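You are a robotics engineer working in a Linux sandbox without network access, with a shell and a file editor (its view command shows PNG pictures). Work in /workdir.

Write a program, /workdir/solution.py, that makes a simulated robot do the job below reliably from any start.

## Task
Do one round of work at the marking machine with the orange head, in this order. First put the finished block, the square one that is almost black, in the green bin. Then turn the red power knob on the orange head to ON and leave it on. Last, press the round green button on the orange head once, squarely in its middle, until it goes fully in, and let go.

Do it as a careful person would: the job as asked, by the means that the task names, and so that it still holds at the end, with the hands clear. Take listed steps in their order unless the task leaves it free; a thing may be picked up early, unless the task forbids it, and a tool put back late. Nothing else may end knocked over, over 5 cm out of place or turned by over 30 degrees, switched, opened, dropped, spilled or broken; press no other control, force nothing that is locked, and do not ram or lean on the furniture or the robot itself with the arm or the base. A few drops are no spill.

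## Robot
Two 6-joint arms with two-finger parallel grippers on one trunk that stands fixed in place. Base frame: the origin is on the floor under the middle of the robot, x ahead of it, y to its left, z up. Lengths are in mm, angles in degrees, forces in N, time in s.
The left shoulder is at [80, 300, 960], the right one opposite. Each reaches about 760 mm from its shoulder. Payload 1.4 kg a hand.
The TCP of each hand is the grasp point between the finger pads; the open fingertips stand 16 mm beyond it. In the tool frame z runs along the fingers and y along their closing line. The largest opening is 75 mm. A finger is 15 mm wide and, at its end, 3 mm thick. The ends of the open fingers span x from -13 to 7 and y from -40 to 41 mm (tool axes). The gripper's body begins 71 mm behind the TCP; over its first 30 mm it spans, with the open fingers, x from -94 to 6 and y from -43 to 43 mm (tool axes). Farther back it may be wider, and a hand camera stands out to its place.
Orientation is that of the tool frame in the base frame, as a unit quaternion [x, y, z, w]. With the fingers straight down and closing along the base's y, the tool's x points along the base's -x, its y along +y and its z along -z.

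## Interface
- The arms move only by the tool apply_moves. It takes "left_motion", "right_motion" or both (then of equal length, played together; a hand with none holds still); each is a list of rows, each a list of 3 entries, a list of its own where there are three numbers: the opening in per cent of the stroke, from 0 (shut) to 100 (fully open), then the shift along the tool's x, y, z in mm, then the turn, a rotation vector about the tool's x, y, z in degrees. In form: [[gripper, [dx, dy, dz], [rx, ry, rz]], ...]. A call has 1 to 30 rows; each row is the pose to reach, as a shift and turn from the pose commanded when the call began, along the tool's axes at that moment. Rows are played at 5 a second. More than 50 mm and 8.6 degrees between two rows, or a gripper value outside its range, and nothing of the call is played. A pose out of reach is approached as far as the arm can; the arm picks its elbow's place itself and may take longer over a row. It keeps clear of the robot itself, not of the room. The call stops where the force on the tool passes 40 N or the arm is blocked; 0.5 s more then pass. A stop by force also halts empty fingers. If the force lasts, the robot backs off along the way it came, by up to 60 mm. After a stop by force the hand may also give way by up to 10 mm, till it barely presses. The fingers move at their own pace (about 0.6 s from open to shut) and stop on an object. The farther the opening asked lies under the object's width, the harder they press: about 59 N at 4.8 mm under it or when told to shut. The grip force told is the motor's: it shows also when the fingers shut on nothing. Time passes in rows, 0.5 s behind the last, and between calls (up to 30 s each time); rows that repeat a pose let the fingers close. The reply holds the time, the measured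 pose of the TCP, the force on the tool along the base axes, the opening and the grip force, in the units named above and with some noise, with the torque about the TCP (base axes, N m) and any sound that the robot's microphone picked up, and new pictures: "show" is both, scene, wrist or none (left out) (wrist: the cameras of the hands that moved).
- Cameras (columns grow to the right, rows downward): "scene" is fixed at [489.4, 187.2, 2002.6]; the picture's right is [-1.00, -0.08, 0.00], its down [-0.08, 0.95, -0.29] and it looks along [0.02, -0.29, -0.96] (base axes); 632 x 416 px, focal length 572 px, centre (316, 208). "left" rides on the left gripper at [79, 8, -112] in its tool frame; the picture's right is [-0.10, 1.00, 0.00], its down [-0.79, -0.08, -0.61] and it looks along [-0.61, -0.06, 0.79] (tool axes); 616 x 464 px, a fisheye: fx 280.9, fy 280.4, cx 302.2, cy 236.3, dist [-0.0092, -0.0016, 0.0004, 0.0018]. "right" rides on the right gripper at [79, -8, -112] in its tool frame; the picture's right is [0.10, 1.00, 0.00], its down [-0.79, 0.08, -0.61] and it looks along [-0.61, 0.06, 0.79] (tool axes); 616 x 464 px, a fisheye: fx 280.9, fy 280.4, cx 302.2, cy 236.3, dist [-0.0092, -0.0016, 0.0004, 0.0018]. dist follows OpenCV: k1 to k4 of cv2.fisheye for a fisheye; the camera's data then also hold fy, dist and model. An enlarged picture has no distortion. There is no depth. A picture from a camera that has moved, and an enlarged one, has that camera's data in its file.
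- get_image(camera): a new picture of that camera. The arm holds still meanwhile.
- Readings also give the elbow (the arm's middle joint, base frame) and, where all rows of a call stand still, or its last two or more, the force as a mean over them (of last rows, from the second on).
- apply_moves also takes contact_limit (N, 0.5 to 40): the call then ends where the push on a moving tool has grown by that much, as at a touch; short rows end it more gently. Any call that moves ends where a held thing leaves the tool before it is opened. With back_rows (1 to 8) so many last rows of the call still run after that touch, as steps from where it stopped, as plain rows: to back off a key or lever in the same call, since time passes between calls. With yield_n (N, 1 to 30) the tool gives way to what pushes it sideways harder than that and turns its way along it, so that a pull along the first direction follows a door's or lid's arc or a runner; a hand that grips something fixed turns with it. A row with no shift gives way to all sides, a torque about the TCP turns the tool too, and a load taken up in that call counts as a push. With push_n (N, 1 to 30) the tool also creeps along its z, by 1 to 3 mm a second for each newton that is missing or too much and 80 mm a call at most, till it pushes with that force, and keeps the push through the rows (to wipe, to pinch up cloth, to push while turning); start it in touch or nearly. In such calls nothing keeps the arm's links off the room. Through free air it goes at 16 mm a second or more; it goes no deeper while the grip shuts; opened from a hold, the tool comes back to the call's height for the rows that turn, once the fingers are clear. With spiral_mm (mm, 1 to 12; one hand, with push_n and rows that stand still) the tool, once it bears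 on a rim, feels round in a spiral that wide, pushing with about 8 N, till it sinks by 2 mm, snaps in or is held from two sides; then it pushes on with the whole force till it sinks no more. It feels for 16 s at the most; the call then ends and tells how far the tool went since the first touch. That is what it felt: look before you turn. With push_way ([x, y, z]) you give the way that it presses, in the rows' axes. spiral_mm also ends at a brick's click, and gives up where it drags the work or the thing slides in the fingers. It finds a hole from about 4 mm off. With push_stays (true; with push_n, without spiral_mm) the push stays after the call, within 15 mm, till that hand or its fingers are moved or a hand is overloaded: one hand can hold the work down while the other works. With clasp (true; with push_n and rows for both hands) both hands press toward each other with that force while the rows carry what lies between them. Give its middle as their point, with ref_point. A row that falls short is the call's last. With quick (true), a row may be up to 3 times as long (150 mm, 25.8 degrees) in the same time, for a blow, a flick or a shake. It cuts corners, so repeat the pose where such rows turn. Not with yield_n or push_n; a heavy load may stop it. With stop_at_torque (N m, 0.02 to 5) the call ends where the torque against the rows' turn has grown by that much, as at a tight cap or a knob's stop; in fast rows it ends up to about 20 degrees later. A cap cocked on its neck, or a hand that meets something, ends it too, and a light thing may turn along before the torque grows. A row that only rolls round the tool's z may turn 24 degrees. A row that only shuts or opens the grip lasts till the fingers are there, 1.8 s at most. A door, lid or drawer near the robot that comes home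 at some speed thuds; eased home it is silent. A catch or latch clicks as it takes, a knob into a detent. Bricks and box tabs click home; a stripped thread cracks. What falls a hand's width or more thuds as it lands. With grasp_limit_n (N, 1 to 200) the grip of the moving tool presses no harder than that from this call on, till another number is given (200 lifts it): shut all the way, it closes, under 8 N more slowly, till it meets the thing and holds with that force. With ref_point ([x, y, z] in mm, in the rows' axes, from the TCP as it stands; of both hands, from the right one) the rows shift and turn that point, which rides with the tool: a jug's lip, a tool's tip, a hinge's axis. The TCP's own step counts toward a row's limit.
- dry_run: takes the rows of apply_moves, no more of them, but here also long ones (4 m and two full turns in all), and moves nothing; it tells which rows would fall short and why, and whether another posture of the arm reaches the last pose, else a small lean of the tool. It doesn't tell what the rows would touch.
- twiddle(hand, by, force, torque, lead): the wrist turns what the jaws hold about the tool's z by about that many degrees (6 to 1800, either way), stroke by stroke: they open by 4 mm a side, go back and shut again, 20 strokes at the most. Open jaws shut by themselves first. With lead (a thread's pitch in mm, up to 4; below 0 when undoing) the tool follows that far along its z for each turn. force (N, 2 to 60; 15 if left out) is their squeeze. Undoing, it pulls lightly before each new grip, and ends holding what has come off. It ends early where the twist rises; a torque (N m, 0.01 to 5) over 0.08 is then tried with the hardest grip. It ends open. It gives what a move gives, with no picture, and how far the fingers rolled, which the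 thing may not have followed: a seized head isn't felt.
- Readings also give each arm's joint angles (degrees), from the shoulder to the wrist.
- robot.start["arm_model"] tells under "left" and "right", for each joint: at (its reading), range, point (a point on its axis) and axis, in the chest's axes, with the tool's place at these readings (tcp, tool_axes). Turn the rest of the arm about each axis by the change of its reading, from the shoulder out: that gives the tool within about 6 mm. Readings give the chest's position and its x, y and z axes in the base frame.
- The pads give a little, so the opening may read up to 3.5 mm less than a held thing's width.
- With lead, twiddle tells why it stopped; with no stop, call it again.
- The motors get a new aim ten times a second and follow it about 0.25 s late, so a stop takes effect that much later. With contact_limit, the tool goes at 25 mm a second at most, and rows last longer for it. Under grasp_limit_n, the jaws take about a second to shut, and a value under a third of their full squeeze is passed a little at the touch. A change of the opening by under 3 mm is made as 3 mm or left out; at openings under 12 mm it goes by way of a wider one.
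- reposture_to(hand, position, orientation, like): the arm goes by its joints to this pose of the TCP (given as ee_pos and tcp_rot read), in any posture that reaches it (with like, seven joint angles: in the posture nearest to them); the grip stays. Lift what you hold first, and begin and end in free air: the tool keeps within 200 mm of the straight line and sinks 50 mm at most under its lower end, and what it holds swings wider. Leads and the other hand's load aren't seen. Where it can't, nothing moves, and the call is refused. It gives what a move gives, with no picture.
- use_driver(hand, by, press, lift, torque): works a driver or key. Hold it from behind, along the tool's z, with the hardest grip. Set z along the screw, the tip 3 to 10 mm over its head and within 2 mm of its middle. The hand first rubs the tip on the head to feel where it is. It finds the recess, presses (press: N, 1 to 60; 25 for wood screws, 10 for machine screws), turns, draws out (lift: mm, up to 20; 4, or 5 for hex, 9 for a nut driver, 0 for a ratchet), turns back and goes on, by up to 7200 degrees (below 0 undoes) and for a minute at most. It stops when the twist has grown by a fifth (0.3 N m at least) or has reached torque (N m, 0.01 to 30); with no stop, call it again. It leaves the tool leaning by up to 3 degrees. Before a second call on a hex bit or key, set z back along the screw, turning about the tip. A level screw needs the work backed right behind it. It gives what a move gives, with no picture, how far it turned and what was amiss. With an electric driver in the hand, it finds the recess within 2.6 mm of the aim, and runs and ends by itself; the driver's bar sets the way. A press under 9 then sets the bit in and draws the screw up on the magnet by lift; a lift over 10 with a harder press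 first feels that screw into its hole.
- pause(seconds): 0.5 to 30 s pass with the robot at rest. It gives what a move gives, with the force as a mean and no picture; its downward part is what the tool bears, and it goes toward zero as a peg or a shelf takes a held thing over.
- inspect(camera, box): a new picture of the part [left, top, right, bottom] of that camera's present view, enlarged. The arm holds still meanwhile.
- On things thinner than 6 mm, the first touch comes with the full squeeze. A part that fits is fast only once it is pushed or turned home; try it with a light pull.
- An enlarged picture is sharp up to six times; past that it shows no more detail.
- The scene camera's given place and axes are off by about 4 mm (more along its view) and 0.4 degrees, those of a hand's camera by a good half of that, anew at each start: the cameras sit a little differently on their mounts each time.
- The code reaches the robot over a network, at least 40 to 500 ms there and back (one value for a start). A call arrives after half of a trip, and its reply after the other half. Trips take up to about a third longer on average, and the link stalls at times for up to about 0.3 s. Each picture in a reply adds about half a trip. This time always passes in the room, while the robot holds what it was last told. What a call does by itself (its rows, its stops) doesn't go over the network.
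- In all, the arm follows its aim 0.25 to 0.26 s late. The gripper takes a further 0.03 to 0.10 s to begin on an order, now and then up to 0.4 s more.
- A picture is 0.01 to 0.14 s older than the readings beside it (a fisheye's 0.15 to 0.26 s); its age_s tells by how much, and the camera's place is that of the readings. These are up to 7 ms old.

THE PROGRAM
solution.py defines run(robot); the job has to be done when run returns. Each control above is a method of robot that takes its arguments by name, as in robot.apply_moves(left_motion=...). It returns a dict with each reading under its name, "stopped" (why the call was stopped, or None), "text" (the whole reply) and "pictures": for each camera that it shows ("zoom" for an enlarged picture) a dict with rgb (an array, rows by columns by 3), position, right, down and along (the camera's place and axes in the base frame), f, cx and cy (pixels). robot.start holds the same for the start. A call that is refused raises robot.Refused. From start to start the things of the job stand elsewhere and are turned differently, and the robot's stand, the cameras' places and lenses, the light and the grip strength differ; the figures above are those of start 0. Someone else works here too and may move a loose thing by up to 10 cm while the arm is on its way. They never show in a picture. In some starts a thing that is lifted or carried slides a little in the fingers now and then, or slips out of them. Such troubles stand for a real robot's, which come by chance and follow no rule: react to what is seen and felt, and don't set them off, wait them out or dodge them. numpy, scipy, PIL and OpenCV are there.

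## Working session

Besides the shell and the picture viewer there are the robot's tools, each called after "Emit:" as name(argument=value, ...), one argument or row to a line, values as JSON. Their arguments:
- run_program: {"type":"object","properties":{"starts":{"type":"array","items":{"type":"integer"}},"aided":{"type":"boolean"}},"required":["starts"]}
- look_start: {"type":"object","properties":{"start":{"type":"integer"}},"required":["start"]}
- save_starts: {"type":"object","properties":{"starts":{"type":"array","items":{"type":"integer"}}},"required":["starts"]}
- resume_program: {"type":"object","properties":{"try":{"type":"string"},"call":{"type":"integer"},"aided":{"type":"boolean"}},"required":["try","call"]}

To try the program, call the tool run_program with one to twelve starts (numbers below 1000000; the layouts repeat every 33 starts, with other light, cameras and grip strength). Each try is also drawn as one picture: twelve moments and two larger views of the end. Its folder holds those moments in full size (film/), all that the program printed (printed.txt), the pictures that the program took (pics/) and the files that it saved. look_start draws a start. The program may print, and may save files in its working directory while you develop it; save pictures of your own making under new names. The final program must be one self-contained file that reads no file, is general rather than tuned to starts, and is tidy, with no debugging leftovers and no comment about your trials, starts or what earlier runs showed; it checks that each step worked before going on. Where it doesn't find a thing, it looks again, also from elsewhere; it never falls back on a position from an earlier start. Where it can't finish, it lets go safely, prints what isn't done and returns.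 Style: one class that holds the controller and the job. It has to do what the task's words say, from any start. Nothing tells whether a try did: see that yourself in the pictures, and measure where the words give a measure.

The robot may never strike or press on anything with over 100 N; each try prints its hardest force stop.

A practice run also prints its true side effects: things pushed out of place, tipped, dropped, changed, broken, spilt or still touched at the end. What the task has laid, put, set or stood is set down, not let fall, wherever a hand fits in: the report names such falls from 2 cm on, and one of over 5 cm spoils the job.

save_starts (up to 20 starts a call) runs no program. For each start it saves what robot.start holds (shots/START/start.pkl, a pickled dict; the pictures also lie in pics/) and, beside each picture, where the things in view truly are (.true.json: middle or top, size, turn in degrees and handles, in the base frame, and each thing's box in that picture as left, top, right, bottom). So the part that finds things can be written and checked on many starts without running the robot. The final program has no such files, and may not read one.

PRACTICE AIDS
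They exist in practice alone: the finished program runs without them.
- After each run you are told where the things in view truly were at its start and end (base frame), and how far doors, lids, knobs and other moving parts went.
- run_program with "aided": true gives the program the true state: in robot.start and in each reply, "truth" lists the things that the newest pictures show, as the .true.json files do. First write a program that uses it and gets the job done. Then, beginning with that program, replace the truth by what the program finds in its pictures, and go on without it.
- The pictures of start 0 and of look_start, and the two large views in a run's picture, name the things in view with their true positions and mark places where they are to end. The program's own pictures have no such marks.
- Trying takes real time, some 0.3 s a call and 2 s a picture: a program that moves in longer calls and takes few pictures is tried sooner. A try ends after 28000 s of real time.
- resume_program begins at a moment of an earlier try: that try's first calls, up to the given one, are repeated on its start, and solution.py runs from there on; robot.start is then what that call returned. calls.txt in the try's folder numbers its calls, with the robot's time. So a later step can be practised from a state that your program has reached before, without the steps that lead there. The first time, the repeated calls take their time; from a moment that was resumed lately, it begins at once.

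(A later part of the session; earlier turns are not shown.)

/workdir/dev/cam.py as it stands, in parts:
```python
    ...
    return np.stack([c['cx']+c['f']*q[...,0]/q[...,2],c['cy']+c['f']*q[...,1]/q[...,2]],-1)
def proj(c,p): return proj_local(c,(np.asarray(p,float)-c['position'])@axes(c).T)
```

View /workdir/tmp/a.png

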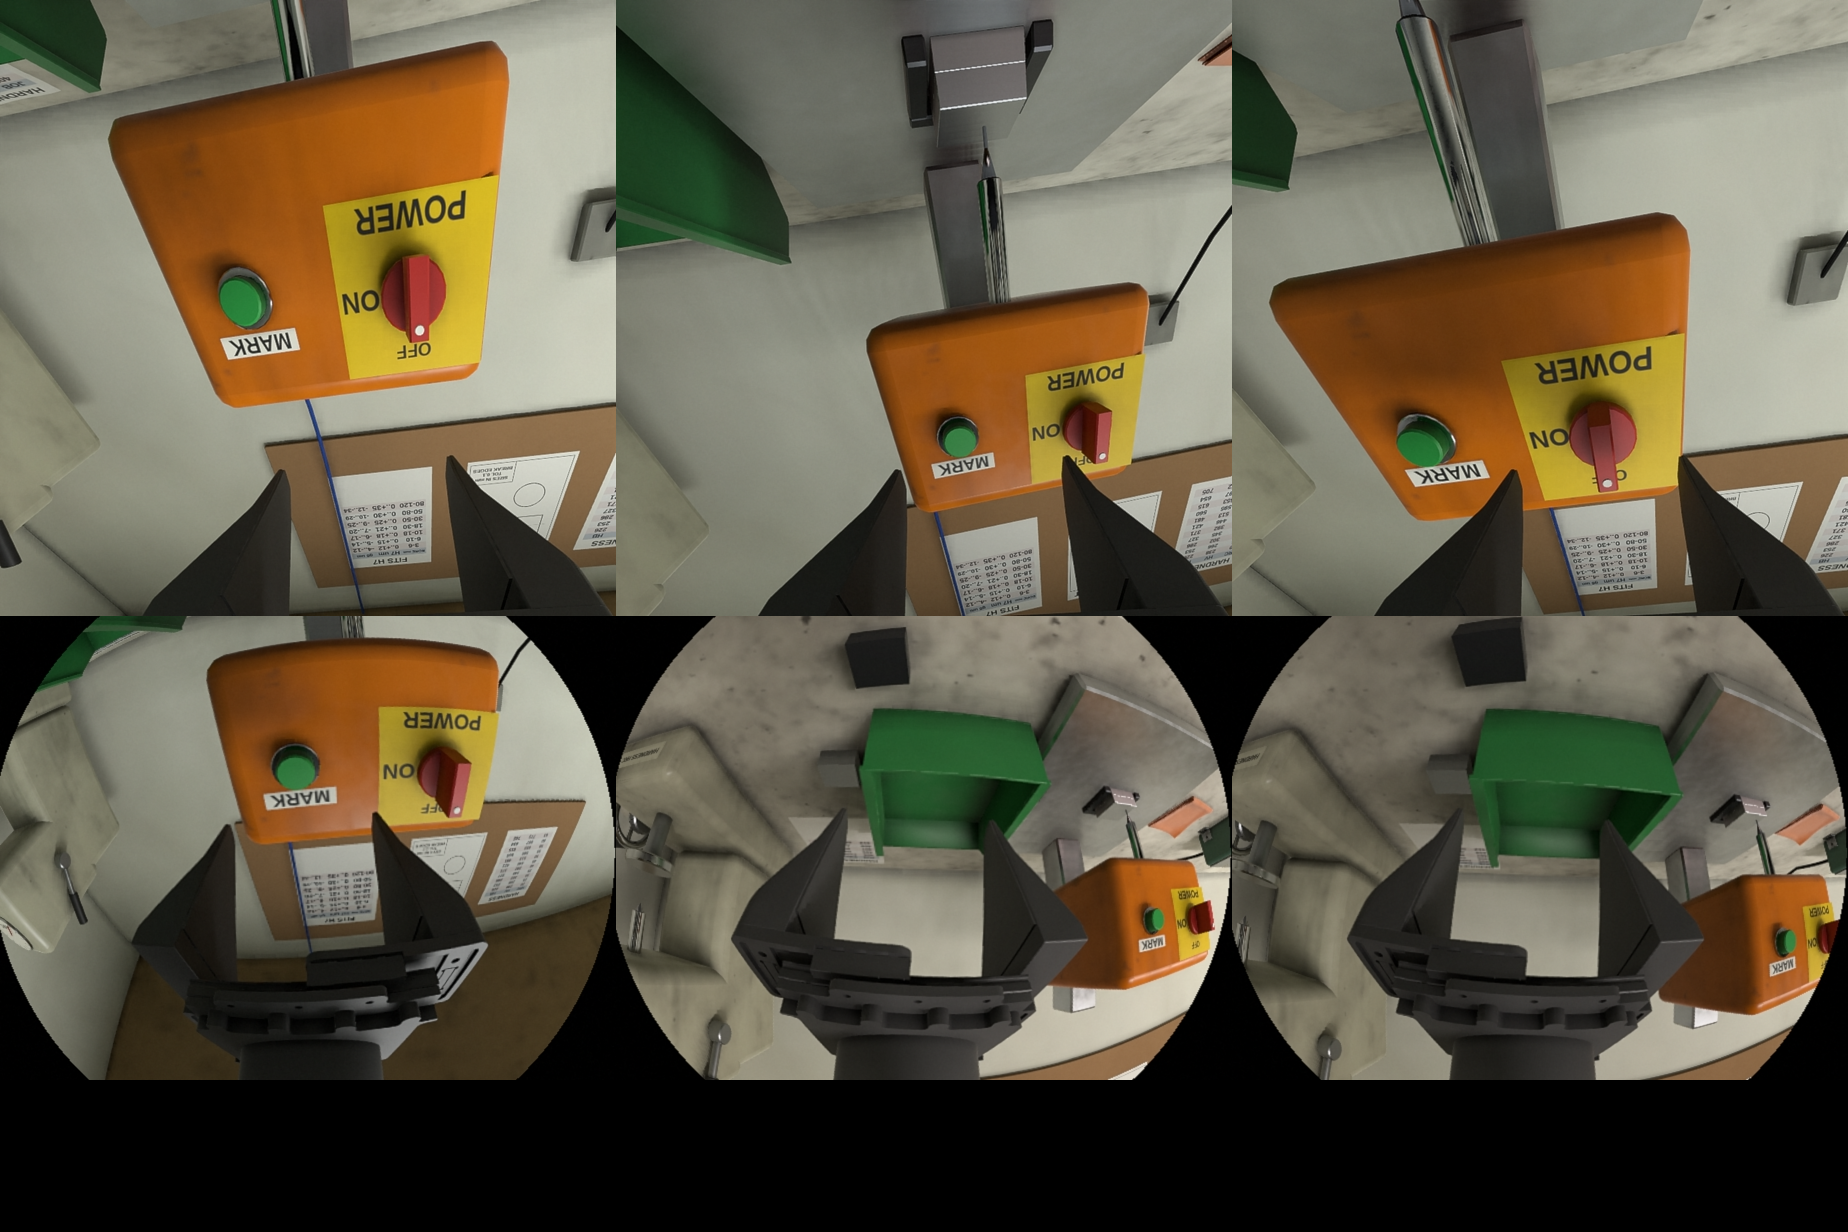

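```bash
cd /workdir; cat > dev/vis0.py <<'E'
import numpy as np, cv2
from scipy.spatial import ConvexHull
from scipy.spatial.transform import Rotation
from scipy.ndimage import map_coordinates
from scipy.optimize import least_squares

def frame(position=(0,0,0), turn=(0,0,0)):
    T=np.eye(4); T[:3,:3]=Rotation.from_rotvec(turn,degrees=True).as_matrix(); T[:3,3]=position; return T
def carry(T,p): return np.asarray(p,float)@T[:3,:3].T+T[:3,3]
def cam_frame(pic):
    T=np.eye(4); T[:3,:3]=Rotation.from_matrix(np.array([pic['right'],pic['down'],pic['along']]).T).as_matrix(); T[:3,3]=pic['position']; return T
def project(c,q):
    if c.get('model')=='fisheye':
        r=np.hypot(q[...,0],q[...,1]); th=np.arctan2(r,q[...,2]); k=c['dist']
        d=th*(1+k[0]*th**2+k[1]*th**4+k[2]*th**6+k[3]*th**8)/np.maximum(r,1e-9)
        return np.stack([c['cx']+c['f']*d*q[...,0],c['cy']+c['fy']*d*q[...,1]],-1)
    z=np.maximum(q[...,2],1e-3)
    return np.stack([c['cx']+c['f']*q[...,0]/z,c['cy']+c['f']*q[...,1]/z],-1)
def rays(c,uv):
    uv=np.asarray(uv,float)
    x=(uv[...,0]-c['cx'])/c['f']; y=(uv[...,1]-c['cy'])/c.get('fy',c['f'])
    if c.get('model')=='fisheye':
        d=np.maximum(np.hypot(x,y),1e-9); th=d.copy(); k=c['dist']
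        for _ in range(4): th=d/(1+k[0]*th**2+k[1]*th**4+k[2]*th**6+k[3]*th**8)
        return np.stack([x/d*np.sin(th),y/d*np.sin(th),np.cos(th)],-1)
    v=np.stack([x,y,np.ones_like(x)],-1); return v/np.linalg.norm(v,axis=-1,keepdims=True)
def field(rgb,name):
    r,g,b=np.moveaxis(cv2.GaussianBlur(rgb.astype(np.float32),(0,0),0.6),-1,0)
    if name=='green': return (g-np.maximum(r,b))/(g+20)
    if name=='yellow': return (g-b)/(np.maximum(r,g)+20)
    if name=='orange': return (r-b)/(r+20)*np.clip((r-g)/(r+20)*8+1,0,1)
    if name=='red': return (r-g)/(r+20)
    if name=='dark': return -0.5*np.log(np.maximum(np.maximum(r,g),b)+40)
def box(x,y,z): return np.array([[a,b,c] for a in x for b in y for c in z],float)
def hits(solid,d):
    eq=ConvexHull(solid).equations; den=d@eq[:,:3].T
    t=-eq[:,3]/np.where(abs(den)<1e-12,1e-12,den)
    return np.where(den<0,t,0).max(-1).clip(0)<np.where(den>=0,t,np.inf).min(-1)
def outline(pic,solids,hidden=(),spacing=4.0):
    I,J,A,N=[],[],[],[]; base=0
    for s in solids:
        h=ConvexHull(s); front=h.equations[:,3]>0; mid=s.mean(0)
        for f in np.flatnonzero(front):
            for k in range(3):
                if front[h.neighbors[f,k]]: continue
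                i,j=np.delete(h.simplices[f],k)
                ends=project(pic,s[[i,j]]); n=int(min(200,np.linalg.norm(ends[1]-ends[0])/spacing+0.7))
                nrm=np.cross(s[i],s[j]); nrm*=-np.sign(nrm@mid)/np.linalg.norm(nrm)
                for a in (np.arange(n)+.5)/max(n,1): I.append(base+i);J.append(base+j);A.append(a);N.append(nrm)
        base+=len(s)
    I,J,A,N=np.array(I,int),np.array(J,int),np.array(A)[:,None],np.array(N).reshape(-1,3)
    V=np.vstack(solids); P=V[I]*(1-A)+V[J]*A; uv=project(pic,P)
    t=project(pic,P+(V[J]-V[I])*1e-4)-uv; n=np.stack([t[:,1],-t[:,0]],1); n/=np.linalg.norm(n,axis=1,keepdims=True)+1e-15
    n*=np.sign(((project(pic,P+N*.05)-uv)*n).sum(1))[:,None]
    H,W=pic['rgb'].shape[:2]
    ok=(uv[:,0]>4)&(uv[:,0]<W-5)&(uv[:,1]>4)&(uv[:,1]<H-5)&(P[:,2]>0.42*np.linalg.norm(P,axis=1))
    for s in solids:
        if len(solids)>1: ok&=~hits(s,rays(pic,uv+0.3*n))
    for s in hidden: ok&=~hits(s,rays(pic,uv))
    return I[ok],J[ok],A[ok],uv[ok],n[ok]
def edges(F,uv,n,reach,least=0.08):
    s=np.arange(-reach-3,reach+3.01,0.5); pts=uv[:,None]+s[None,:,None]*n[:,None]
    prof=map_coordinates(F,[pts[...,1],pts[...,0]],order=1,mode='nearest')
    k=np.array([.5,1,1,.7,0,-.7,-1,-1,-.5]); k/=3.2
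    resp=np.stack([prof[:,i:i+9]@k for i in range(len(s)-8)],1); c=s[4:-4]
    score=resp*(1-0.5*(c/(reach+1))**2); b=score[:,1:-1].argmax(1)+1; r=np.arange(len(b))
    y0,y1,y2=resp[r,b-1],resp[r,b],resp[r,b+1]
    off=c[b]+0.5*np.clip(0.5*(y0-y2)/np.minimum(y0-2*y1+y2,-1e-9),-1,1)
    return off,(y1>least)&(b>1)&(b<len(c)-2)
def fit(items,x0,sig,reaches=(20,10,5,3),hidden=None):
    """items: list of (pic, colour, fn(x)->list of solids in camera frame, hidden solids)"""
    x=np.array(x0,float); sig=np.array(sig,float); Fs=[field(it[0]['rgb'],it[1]) for it in items]
    for reach in reaches:
        obs=[]
        for (pic,col,fn,hid),F in zip(items,Fs):
            I,J,A,uv,n=outline(pic,fn(x),hid(x) if callable(hid) else hid)
            off,ok=edges(F,uv,n,reach); obs.append((I[ok],J[ok],A[ok],(uv+off[:,None]*n)[ok],n[ok],len(ok)))
        def data(x):
            out=[]
            for (pic,col,fn,hid),(I,J,A,uv,n,_) in zip(items,obs):
                V=np.vstack(fn(x)); out.append(((project(pic,V[I]*(1-A)+V[J]*A)-uv)*n).sum(1))
            return out
        sc=max(0.6,reach/5)
        def res(x):
            d=np.concatenate(data(x)); return np.concatenate([np.sign(d)*np.sqrt(np.log1p((d/sc)**2))*.5,(x-x0)/sig])
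        x=least_squares(res,x,x_scale=np.minimum(sig,3),max_nfev=12).x
    return x,[(float(np.mean(abs(d)<1.2)*len(d)/max(o[5],1)) if len(d) else 0,o[5]) for d,o in zip(data(x),obs)]
def draw(pic,solids,hid=(),im=None,col=(255,0,255)):
    im=pic['rgb'][:,:,::-1].copy() if im is None else im
    for u,v in outline(pic,solids,hid)[3]: cv2.circle(im,(int(round(u*8)),int(round(v*8))),5,col,-1,cv2.LINE_AA,3)
    return im
E
cat > dev/cal_panel.py <<'E'
import sys,pickle; sys.path.insert(0,'dev')
from vis0 import *
L=pickle.load(open('runs/004_start0/log.pkl','rb'))
Z=[r['pictures']['zoom'] for n,r in L if n.startswith('zoom')][2:]
# panel frame: origin at the knob's pivot, base axes
def disc(r,xs,y=0,z=0,n=24):
    a=np.arange(n)*2*np.pi/n; return np.array([[x,y+r*np.cos(t),z+r*np.sin(t)] for x in xs for t in a])
def rbox(x0,x1,y0,y1,z0,z1,r):
    d=np.array([[a,b,c] for a in(-1,0,1) for b in(-1,0,1) for c in(-1,0,1) if (a,b,c)!=(0,0,0)],float); d/=np.linalg.norm(d,axis=1,keepdims=True)
    out=[]
    for sx,x in((-1,x0+r),(1,x1-r)):
        for sy,y in((-1,y0+r),(1,y1-r)):
            for sz,z in((-1,z0+r),(1,z1-r)):
                out+= [np.array([x,y,z])+r*v for v in d if (v*[sx,sy,sz]>=0).all()]
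    return np.array(out)
names='py0 py1 pz0 pz1 px br dr dx bw bz0 bz1 bx hy0 hy1 hz0 hz1 hr btnx'.split()
d0=np.array([-45,45,-50,45,-.5,11,18,-6,6,-18,22,-28,-150,50,-110,55,14,-14.])
ds=np.array([10]*4+[.3,2,3,2,2,4,4,4,10,10,15,15,4,.05])
def parts(d):
    py0,py1,pz0,pz1,px,br,dr,dx,bw,bz0,bz1,bx,hy0,hy1,hz0,hz1,hr,btnx=d
    return dict(yellow=[box((px,px+.1),(py0,py1),(pz0,pz1))],green=[disc(br,(btnx,-4),-100,-10)],
      red=[disc(dr,(dx,0)),box((bx,0),(-bw,bw),(bz0,bz1))],orange=[rbox(0,230,hy0,hy1,hz0,hz1,hr)])
def centroid(pic,col,thr):
    F=field(pic['rgb'],col)>thr; n,lab,st,ce=cv2.connectedComponentsWithStats(F.astype(np.uint8)); return st,ce
P0=frame((670,100,1090))
def mk(k,col):
    C=np.linalg.inv(cam_frame(Z[k]))
    def fn(x):
        e=x[len(d0)+6*k:][:6]; T=C@P0@frame(e[:3],e[3:]); return [carry(T,s) for s in parts(x[:len(d0)])[col]]
    return fn
x0=np.concatenate([d0]+[[0,0,-9,0,0,0]]*len(Z)); sg=np.concatenate([ds]+[[15,15,15,4,4,4]]*len(Z))
items=[(Z[k],c,mk(k,c),()) for k in range(len(Z)) for c in('yellow','green','red','orange')]
x,q=fit(items,x0,sg,(35,25,15,8,4,3,3))
print(dict(zip(names,x[:len(d0)].round(1).tolist()))); print(x[len(d0):].reshape(-1,6).round(1)); print(np.round(q,2).reshape(len(Z),-1))
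ims=[]
for k in range(len(Z)):
    im=None
    for c in('yellow','green','red','orange'): im=draw(Z[k],mk(k,c)(x),(),im,(255,255,0))
    ims.append(im)
cv2.imwrite('tmp/a.png',np.hstack([ims[0],ims[4]]))
E
time python3 dev/cal_panel.py
```

```text
{'py0': -46.6, 'py1': 45.9, 'pz0': -45.9, 'pz1': 46.1, 'px': -0.6, 'br': 14.5, 'dr': 18.9, 'dx': -10.0, 'bw': 5.3, 'bz0': -18.0, 'bz1': 19.9, 'bx': -33.0, 'hy0': -153.2, 'hy1': 50.6, 'hz0': -91.4, 'hz1': 61.4, 'hr': 13.7, 'btnx': -14.0}
[[ 9.  -3.2 -9.6 -1.9  1.2 -0.1]
 [ 8.   1.5 -8.3 -1.9  1.3  0.7]
 [ 8.7  0.5 -7.5 -1.8  1.5  0.8]
 [10.6  2.6 -7.5 -2.  -0.2  0.7]
 [ 9.1 -0.8 -5.5 -2.   1.2  0.4]
 [ 9.1  0.3 -8.5 -2.   1.7 -0.3]]
[[1.00e+00 1.70e+02 7.10e-01 5.10e+01 9.40e-01 6.80e+01 9.50e-01 3.25e+02]
 [9.90e-01 1.69e+02 6.90e-01 5.20e+01 9.30e-01 6.80e+01 9.40e-01 3.14e+02]
 [1.00e+00 1.14e+02 7.50e-01 2.80e+01 8.40e-01 5.50e+01 8.90e-01 1.97e+02]
 [9.30e-01 1.12e+02 3.10e-01 2.60e+01 7.50e-01 5.90e+01 7.50e-01 2.18e+02]
 [7.60e-01 1.56e+02 5.60e-01 5.20e+01 8.10e-01 6.80e+01 8.90e-01 3.10e+02]
 [8.30e-01 1.26e+02 2.70e-01 5.20e+01 6.60e-01 7.60e+01 8.80e-01 2.55e+02]]
real	1m53.033s
user	1m59.618s
sys	0m0.423s
```

View /workdir/tmp/a.png

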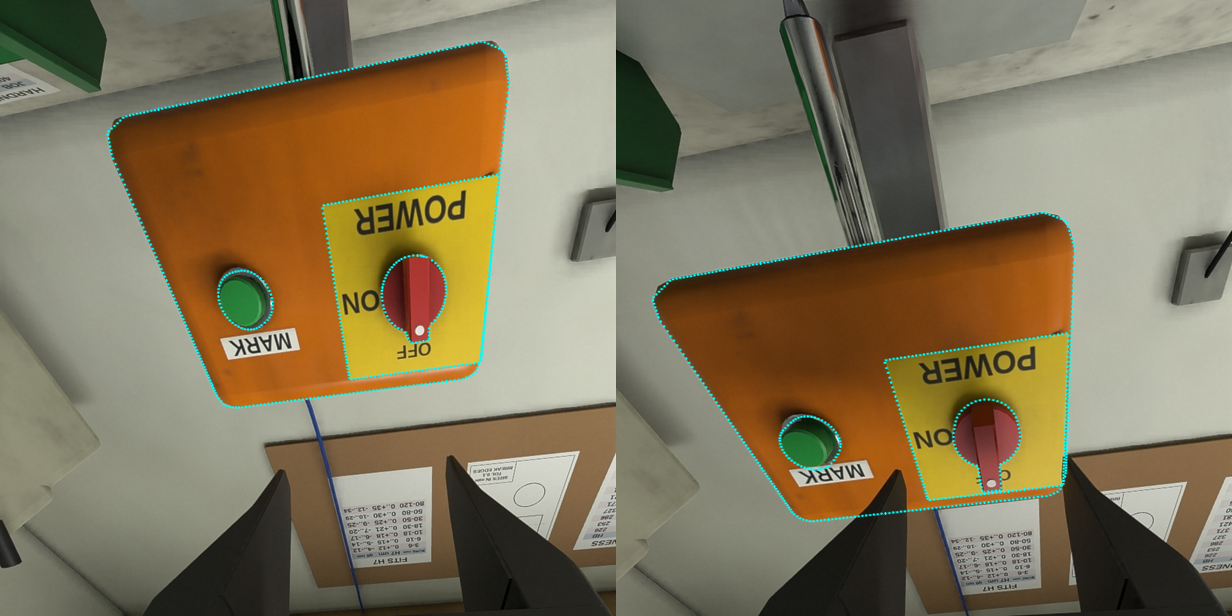

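```bash
cd /workdir; sed -i "s|return (g-np.maximum(r,b))/(g+20)|return ((g-np.maximum(r,b))/(g+20)).clip(0.03,0.4)|" dev/vis0.py
python3 - <<'E'
import re
s=open('dev/cal_panel.py').read()
s=s.replace("def parts(d):\n","from functools import lru_cache\ndef parts(d): return parts_(tuple(d))\n@lru_cache(100)\ndef parts_(d):\n")
s=s.replace("d0=np.array([-45,45,-50,45,-.5,11,18,-6,6,-18,22,-28,-150,50,-110,55,14,-14.])","d0=np.array([-45,45,-45,45,-.5,11,18,-9,5,-18,20,-32,-150,50,-90,60,14,-14.])")
s=s.replace("[[0,0,-9,0,0,0]]*len(Z)","[[6,0,-8,-2,1,0]]*len(Z)").replace("(35,25,15,8,4,3,3)","(15,8,4,3,3)").replace("4,.05])","4,2])")
s=s.replace("print(np.round(q,2).reshape(len(Z),-1))","print(np.round(q,2)[:,0].reshape(len(Z),-1))")
open('dev/cal_panel.py','w').write(s)
E
time python3 dev/cal_panel.py
cat > dev/cal_bin.py <<'E'
import sys,pickle,json; sys.path.insert(0,'dev')
from vis0 import *
L=pickle.load(open('runs/004_start0/log.pkl','rb')); L3=pickle.load(open('runs/003_start0/log.pkl','rb'))
Z=[r['pictures']['right'] for n,r in L if n.startswith('pic') and 'right' in r['pictures']][1:3]+[L3[1][1]['pictures']['zoom'],[r for n,r in L3 if n.startswith('pic')][0]['pictures']['right']]
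names='w fo fi ft xf zl xb'.split()
d0=np.array([85,93,82,3,95,50,105.]); ds=np.array([4,.1,3,2,10,10,10])
def parts(d):
    w,fo,fi,ft,xf,zl,xb=d
    prof=[(-135,0),(-135,90),(xf,90),(135,zl),(xb,0)]
    S=[np.array([[x,s*y,z] for x,z in prof for y in(w-3,w)]) for s in(-1,1)]
    S+=[box((-135,xf),(s*fi,s*fo),(90-ft,90)) for s in(-1,1)]
    S+=[np.array([[x,y,z] for x,z in [(-135,0),(-135,90),(135,zl),(xb,0)] for y in(-w,w)])]
    return S
P0=frame((780,-220,850))
def mk(k):
    C=np.linalg.inv(cam_frame(Z[k]))
    def fn(x):
        e=x[len(d0)+6*k:][:6]; T=C@P0@frame(e[:3],e[3:]); return [carry(T,s) for s in parts(x[:len(d0)])]
    return fn
x0=np.concatenate([d0]+[[0,0,0,0,0,0]]*len(Z)); sg=np.concatenate([ds]+[[15,15,15,4,4,4]]*2+[[8,8,5,.4,.4,.4],[15,15,15,4,4,4]])
x,q=fit([(Z[k],'green',mk(k),()) for k in range(len(Z))],x0,sg,(20,12,8,4,3,3))
print(dict(zip(names,x[:len(d0)].round(1).tolist()))); print(x[len(d0):].reshape(-1,6).round(1)); print(np.round(q,2)[:,0])
ims=[draw(Z[k],mk(k)(x)) for k in range(len(Z))]
cv2.imwrite('tmp/b.png',np.hstack([cv2.resize(ims[1][40:280,200:460],None,fx=2.6,fy=2.6,interpolation=cv2.INTER_CUBIC),cv2.resize(ims[2][50:362,140:520],None,fx=2,fy=2,interpolation=cv2.INTER_CUBIC)]))
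E
time python3 dev/cal_bin.py
```

```text
{'py0': -45.6, 'py1': 45.0, 'pz0': -45.5, 'pz1': 44.7, 'px': -0.6, 'br': 12.1, 'dr': 18.6, 'dx': -9.4, 'bw': 5.2, 'bz0': -18.2, 'bz1': 18.9, 'bx': -32.7, 'hy0': -150.0, 'hy1': 49.7, 'hz0': -90.1, 'hz1': 59.8, 'hr': 13.5, 'btnx': -12.9}
[[ 4.4 -3.8 -9.6 -2.   1.2 -0.2]
 [ 4.   0.8 -8.2 -2.   1.2  0.7]
 [ 4.2  2.2 -7.7 -1.8  1.6  0.7]
 [ 5.8  0.3 -8.8 -2.  -0.2  0.7]
 [ 5.9 -0.7 -6.6 -2.   1.2  0.3]
 [ 5.6 -1.7 -9.5 -2.   1.7 -0.3]]
[[1.   0.74 0.96 0.95]
 [0.99 0.78 0.94 0.94]
 [1.   0.68 0.96 0.9 ]
 [0.93 0.69 0.78 0.75]
 [0.76 0.59 0.9  0.87]
 [0.83 0.6  0.67 0.88]]
{'w': 90.5, 'fo': 93.0, 'fi': 81.8, 'ft': 5.1, 'xf': 77.3, 'zl': 47.4, 'xb': 114.0}
[[ 3.2  2.9  6.  -1.  -1.2  2. ]
 [ 5.4  2.2  7.2 -0.9 -1.2  1.9]
 [-6.6 -5.4 -8.7 -0.2  0.1 -0.1]
 [ 1.2 -2.4  8.  -2.1 -1.2  0.2]]
[0.88 0.87 0.96 0.83]
real	0m5.066s
user	0m9.221s
sys	0m0.124s

real	0m1.417s
user	0m2.507s
sys	0m0.052s
```

View /workdir/tmp/b.png

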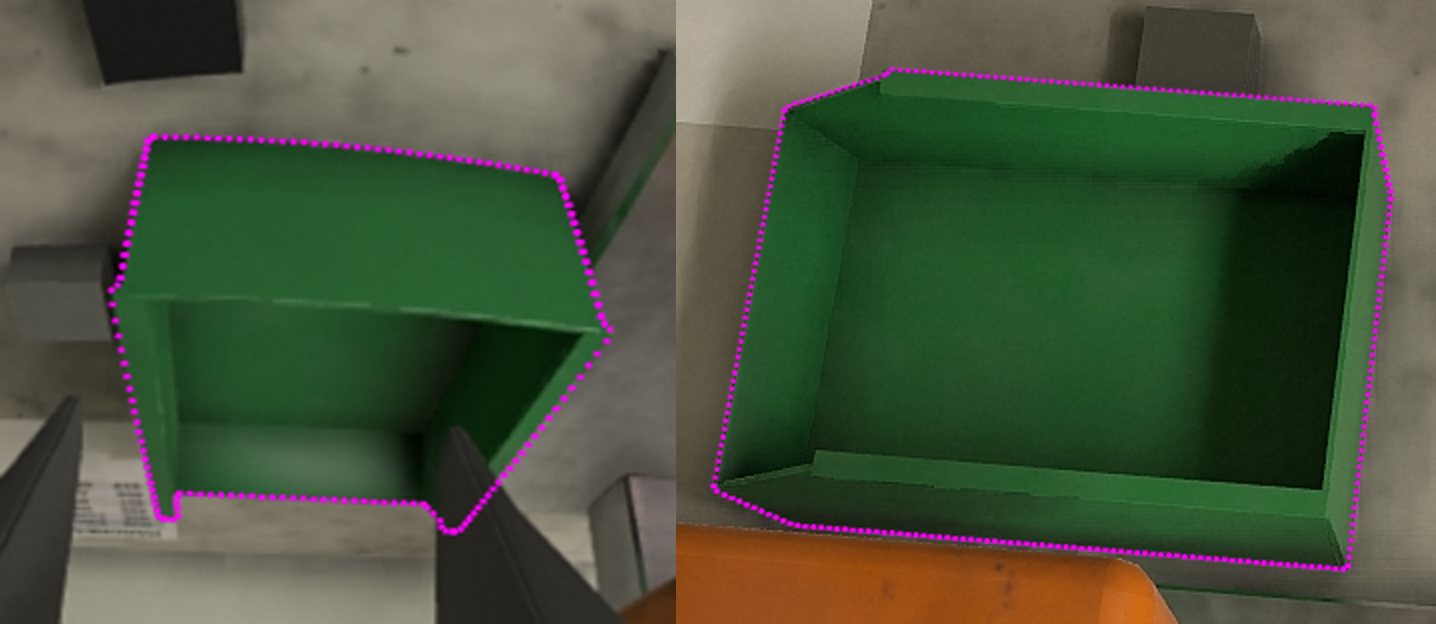

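```bash
cd /workdir; cat > dev/stats.py <<'E'
import sys,pickle,json; sys.path.insert(0,'dev')
from vis0 import *
def truth(i):
    T={}
    for c in ['scene','left','right']:
        for t in json.load(open(f'shots/{i}/pics/000_{c}.true.json'))['things']:
            T.setdefault(t['name']+('' if 'centre' in t else '_top'),t)
    return T
if __name__=='__main__':
  for i in range(20):
    d=pickle.load(open(f'shots/{i}/start.pkl','rb')); T=truth(i); s=d['pictures']['scene']; C=np.linalg.inv(cam_frame(s))
    R=np.eye(4); R[:3,:3]=Rotation.from_quat(d['left_tcp_rot']).as_matrix(); R[:3,3]=d['left_ee_pos']
    M=np.linalg.inv(R)@cam_frame(d['pictures']['left'])
    def col(p):
        u,v=project(s,carry(C,p)).round().astype(int); return np.median(s['rgb'][max(v-3,0):v+4,max(u-3,0):u+4].reshape(-1,3),0).astype(int).tolist()
    k=np.array(T['dot-peen marker power switch']['pivot']); b=np.array(T['hardened sample']['centre'])
    print(i,M[:3,3].round(1),'blk',col(b+[0,0,12]),'bench',col([590,k[1]-550,850]),'ann',col([740,k[1]-470,875]),'bin',col(T['pass bin_top']['top']),'head',col(k+[80,-50,60]))
E
python3 dev/stats.py
```

```text
0 [  78.7    7.8 -112. ] blk [29, 27, 26] bench [90, 84, 69] ann [63, 60, 51] bin [35, 83, 39] head [150, 75, 16]
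1 [  78.5    7.5 -111.9] blk [32, 33, 33] bench [83, 81, 67] ann [43, 42, 34] bin [25, 66, 31] head [137, 71, 16]
2 [  79.5    7.  -112. ] blk [29, 30, 30] bench [-9223372036854775808, -9223372036854775808, -9223372036854775808] ann [46, 46, 37] bin [26, 67, 31] head [131, 67, 17]
3 [  79.1    8.6 -111.8] blk [32, 33, 33] bench [110, 105, 92] ann [55, 54, 46] bin [30, 76, 37] head [132, 68, 18]
4 [  78.9    8.3 -112.1] blk [22, 22, 21] bench [44, 41, 38] ann [54, 53, 45] bin [25, 65, 31] head [123, 63, 16]
5 [  79.     7.5 -112.1] blk [19, 19, 19] bench [46, 45, 40] ann [55, 54, 46] bin [25, 64, 30] head [119, 61, 14]
6 [  80.6    8.5 -112.1] blk [22, 22, 21] bench [89, 88, 73] ann [55, 56, 47] bin [25, 70, 31] head [125, 67, 16]
7 [  79.     7.9 -111.8] blk [23, 24, 24] bench [102, 98, 87] ann [52, 52, 45] bin [25, 68, 32] head [133, 69, 18]
8 [  80.4    8.1 -111.9] blk [36, 35, 35] bench [83, 80, 66] ann [46, 43, 36] bin [29, 70, 33] head [118, 60, 13]
9 [  79.4    8.3 -112.2] blk [25, 26, 25] bench [73, 70, 59] ann [39, 37, 31] bin [24, 59, 28] head [112, 57, 11]
10 [  79.4    6.8 -111.7] blk [16, 17, 18] bench [34, 36, 34] ann [44, 45, 41] bin [21, 59, 29] head [114, 60, 15]
11 [  79.3    7.1 -111.7] blk [27, 27, 26] bench [108, 103, 89] ann [42, 40, 32] bin [25, 63, 29] head [130, 67, 15]
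12 [  80.7    8.  -111.7] blk [24, 23, 23] bench [107, 102, 87] ann [49, 48, 39] bin [24, 63, 28] head [132, 64, 12]
13 [  80.     7.  -111.9] blk [25, 25, 24] bench [-9223372036854775808, -9223372036854775808, -9223372036854775808] ann [43, 43, 35] bin [23, 61, 27] head [124, 64, 15]
14 [  80.6    8.7 -111.8] blk [25, 27, 27] bench [42, 42, 40] ann [53, 56, 47] bin [25, 69, 32] head [141, 76, 22]
15 [  79.1    8.1 -112.1] blk [37, 34, 33] bench [104, 93, 78] ann [56, 50, 41] bin [36, 78, 38] head [154, 74, 16]
16 [  78.5    7.5 -111.8] blk [19, 20, 21] bench [67, 65, 56] ann [50, 51, 45] bin [22, 64, 31] head [127, 67, 20]
17 [  79.9    8.3 -111.7] blk [23, 23, 22] bench [79, 75, 62] ann [43, 42, 34] bin [23, 61, 27] head [125, 63, 15]
18 [  79.4    8.6 -112. ] blk [24, 24, 24] bench [80, 78, 64] ann [50, 50, 41] bin [27, 72, 33] head [140, 73, 18]
19 [  80.7    7.5 -112.3] blk [17, 18, 20] bench [98, 98, 91] ann [40, 42, 38] bin [18, 56, 27] head [112, 59, 15]
numpy/_core/fromnumeric.py:3860: RuntimeWarning: Mean of empty slice.
  return _methods._mean(a, axis=axis, dtype=dtype,
numpy/_core/_methods.py:136: RuntimeWarning: invalid value encountered in divide
  ret = um.true_divide(
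/workdir/dev/stats.py:15: RuntimeWarning: invalid value encountered in cast
  u,v=project(s,carry(C,p)).round().astype(int); return np.median(s['rgb'][max(v-3,0):v+4,max(u-3,0):u+4].reshape(-1,3),0).astype(int).tolist()
```

```bash
cd /workdir; cat > dev/m.py <<'E'
import sys,pickle,json; sys.path.insert(0,'dev')
from vis0 import *
L=pickle.load(open('runs/004_start0/log.pkl','rb'))
last={}
for n,r in L:
    last.update(r)
    if 'left' in r.get('pictures',{}):
        R=np.eye(4); R[:3,:3]=Rotation.from_quat(last['left_tcp_rot']).as_matrix(); R[:3,3]=last['left_ee_pos']
        M=np.linalg.inv(R)@cam_frame(r['pictures']['left']); print(n,M[:3,3].round(2),Rotation.from_matrix(M[:3,:3]).as_rotvec(degrees=True).round(2))
for i in range(6):
    d=pickle.load(open(f'shots/{i}/start.pkl','rb'))
    for h in ('left','right'):
        m=d['arm_model'][h]; R=np.eye(4); R[:3,:3]=Rotation.from_matrix(np.array(m['tool_axes']).T).as_matrix(); R[:3,3]=np.array(m['tcp'])+d['chest position']
        M=np.linalg.inv(R)@cam_frame(d['pictures'][h]); print(i,h,M[:3,3].round(2),Rotation.from_matrix(M[:3,:3]).as_rotvec(degrees=True).round(2))
print([r for n,r in L if n=='pause'][0]['text'])
E
python3 dev/m.py
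```

```text
start [  78.69    7.84 -112.  ] [-28.48 -31.29  91.92]
pic  [  79.68    7.77 -111.13] [-28.32 -31.48  91.86]
pic  [  79.47    7.53 -111.03] [-28.39 -31.48  91.79]
pic  [  79.4     8.14 -111.46] [-28.36 -31.32  91.83]
pic  [  79.13    6.97 -111.22] [-28.47 -31.39  91.8 ]
pic  [  79.39    7.56 -111.25] [-28.39 -31.44  91.8 ]
pic  [  79.52    7.72 -111.27] [-28.36 -31.37  91.82]
0 left [  78.67    7.74 -111.9 ] [-28.45 -31.3   91.82]
0 right [  79.04   -8.99 -112.42] [-30.6  -27.64  81.15]
1 left [  78.59    7.23 -112.07] [-28.54 -31.46  91.78]
1 right [  79.67   -9.09 -112.31] [-30.64 -27.83  81.11]
2 left [  79.5     6.93 -111.83] [-28.4  -31.34  91.84]
2 right [  80.67   -8.44 -111.83] [-30.53 -27.67  81.2 ]
3 left [  79.1     8.54 -111.77] [-28.54 -31.47  91.79]
3 right [  78.14   -8.03 -111.88] [-30.64 -27.85  81.11]
4 left [  78.84    8.32 -111.99] [-28.45 -31.36  91.7 ]
4 right [  78.34   -8.47 -112.19] [-30.57 -27.71  81.04]
5 left [  78.72    7.8  -112.23] [-28.53 -31.29  91.77]
5 right [  79.39   -8.68 -112.  ] [-30.65 -27.65  81.11]
t: 19.2
left_ee_pos: [558.1, 64.1, 1139.9]
left_tcp_rot: [-0.002, 0.703, -0.004, 0.711]
left_force: [-3.2, 3.3, -0.5]
left_mean force: [-2.85, 2.55, -0.9]
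left_ft_torque: [0.0, 0.06, -0.07]
left_finger_gap: 75.1
left_grip_force: 0.0
left_joint angles: [35.3, 13.7, 0.0, 98.2, -22.7, 125.1, 0.0]
left_elbow: [127.1, 252.0, 1216.0]
right_ee_pos: [398.2, -299.4, 884.8]
right_tcp_rot: [-0.002, 1.0, 0.003, 0.003]
right_force: [0.4, 0.9, -0.9]
right_mean force: [0.07, -0.21, -0.16]
right_ft_torque: [0.0, 0.01, -0.01]
right_finger_gap: 75.1
right_grip_force: 0.0
right_joint angles: [0.0, 26.8, 0.0, 93.2, 59.7, 89.6, -0.3]
right_elbow: [199.0, -300.0, 1195.8]
chest position: [-0.1, 0.1, 960.0]
chest axes: [[1.0, 0.0, 0.0], [0.0, 1.0, 0.0], [0.0, 0.0, 1.0]]
```

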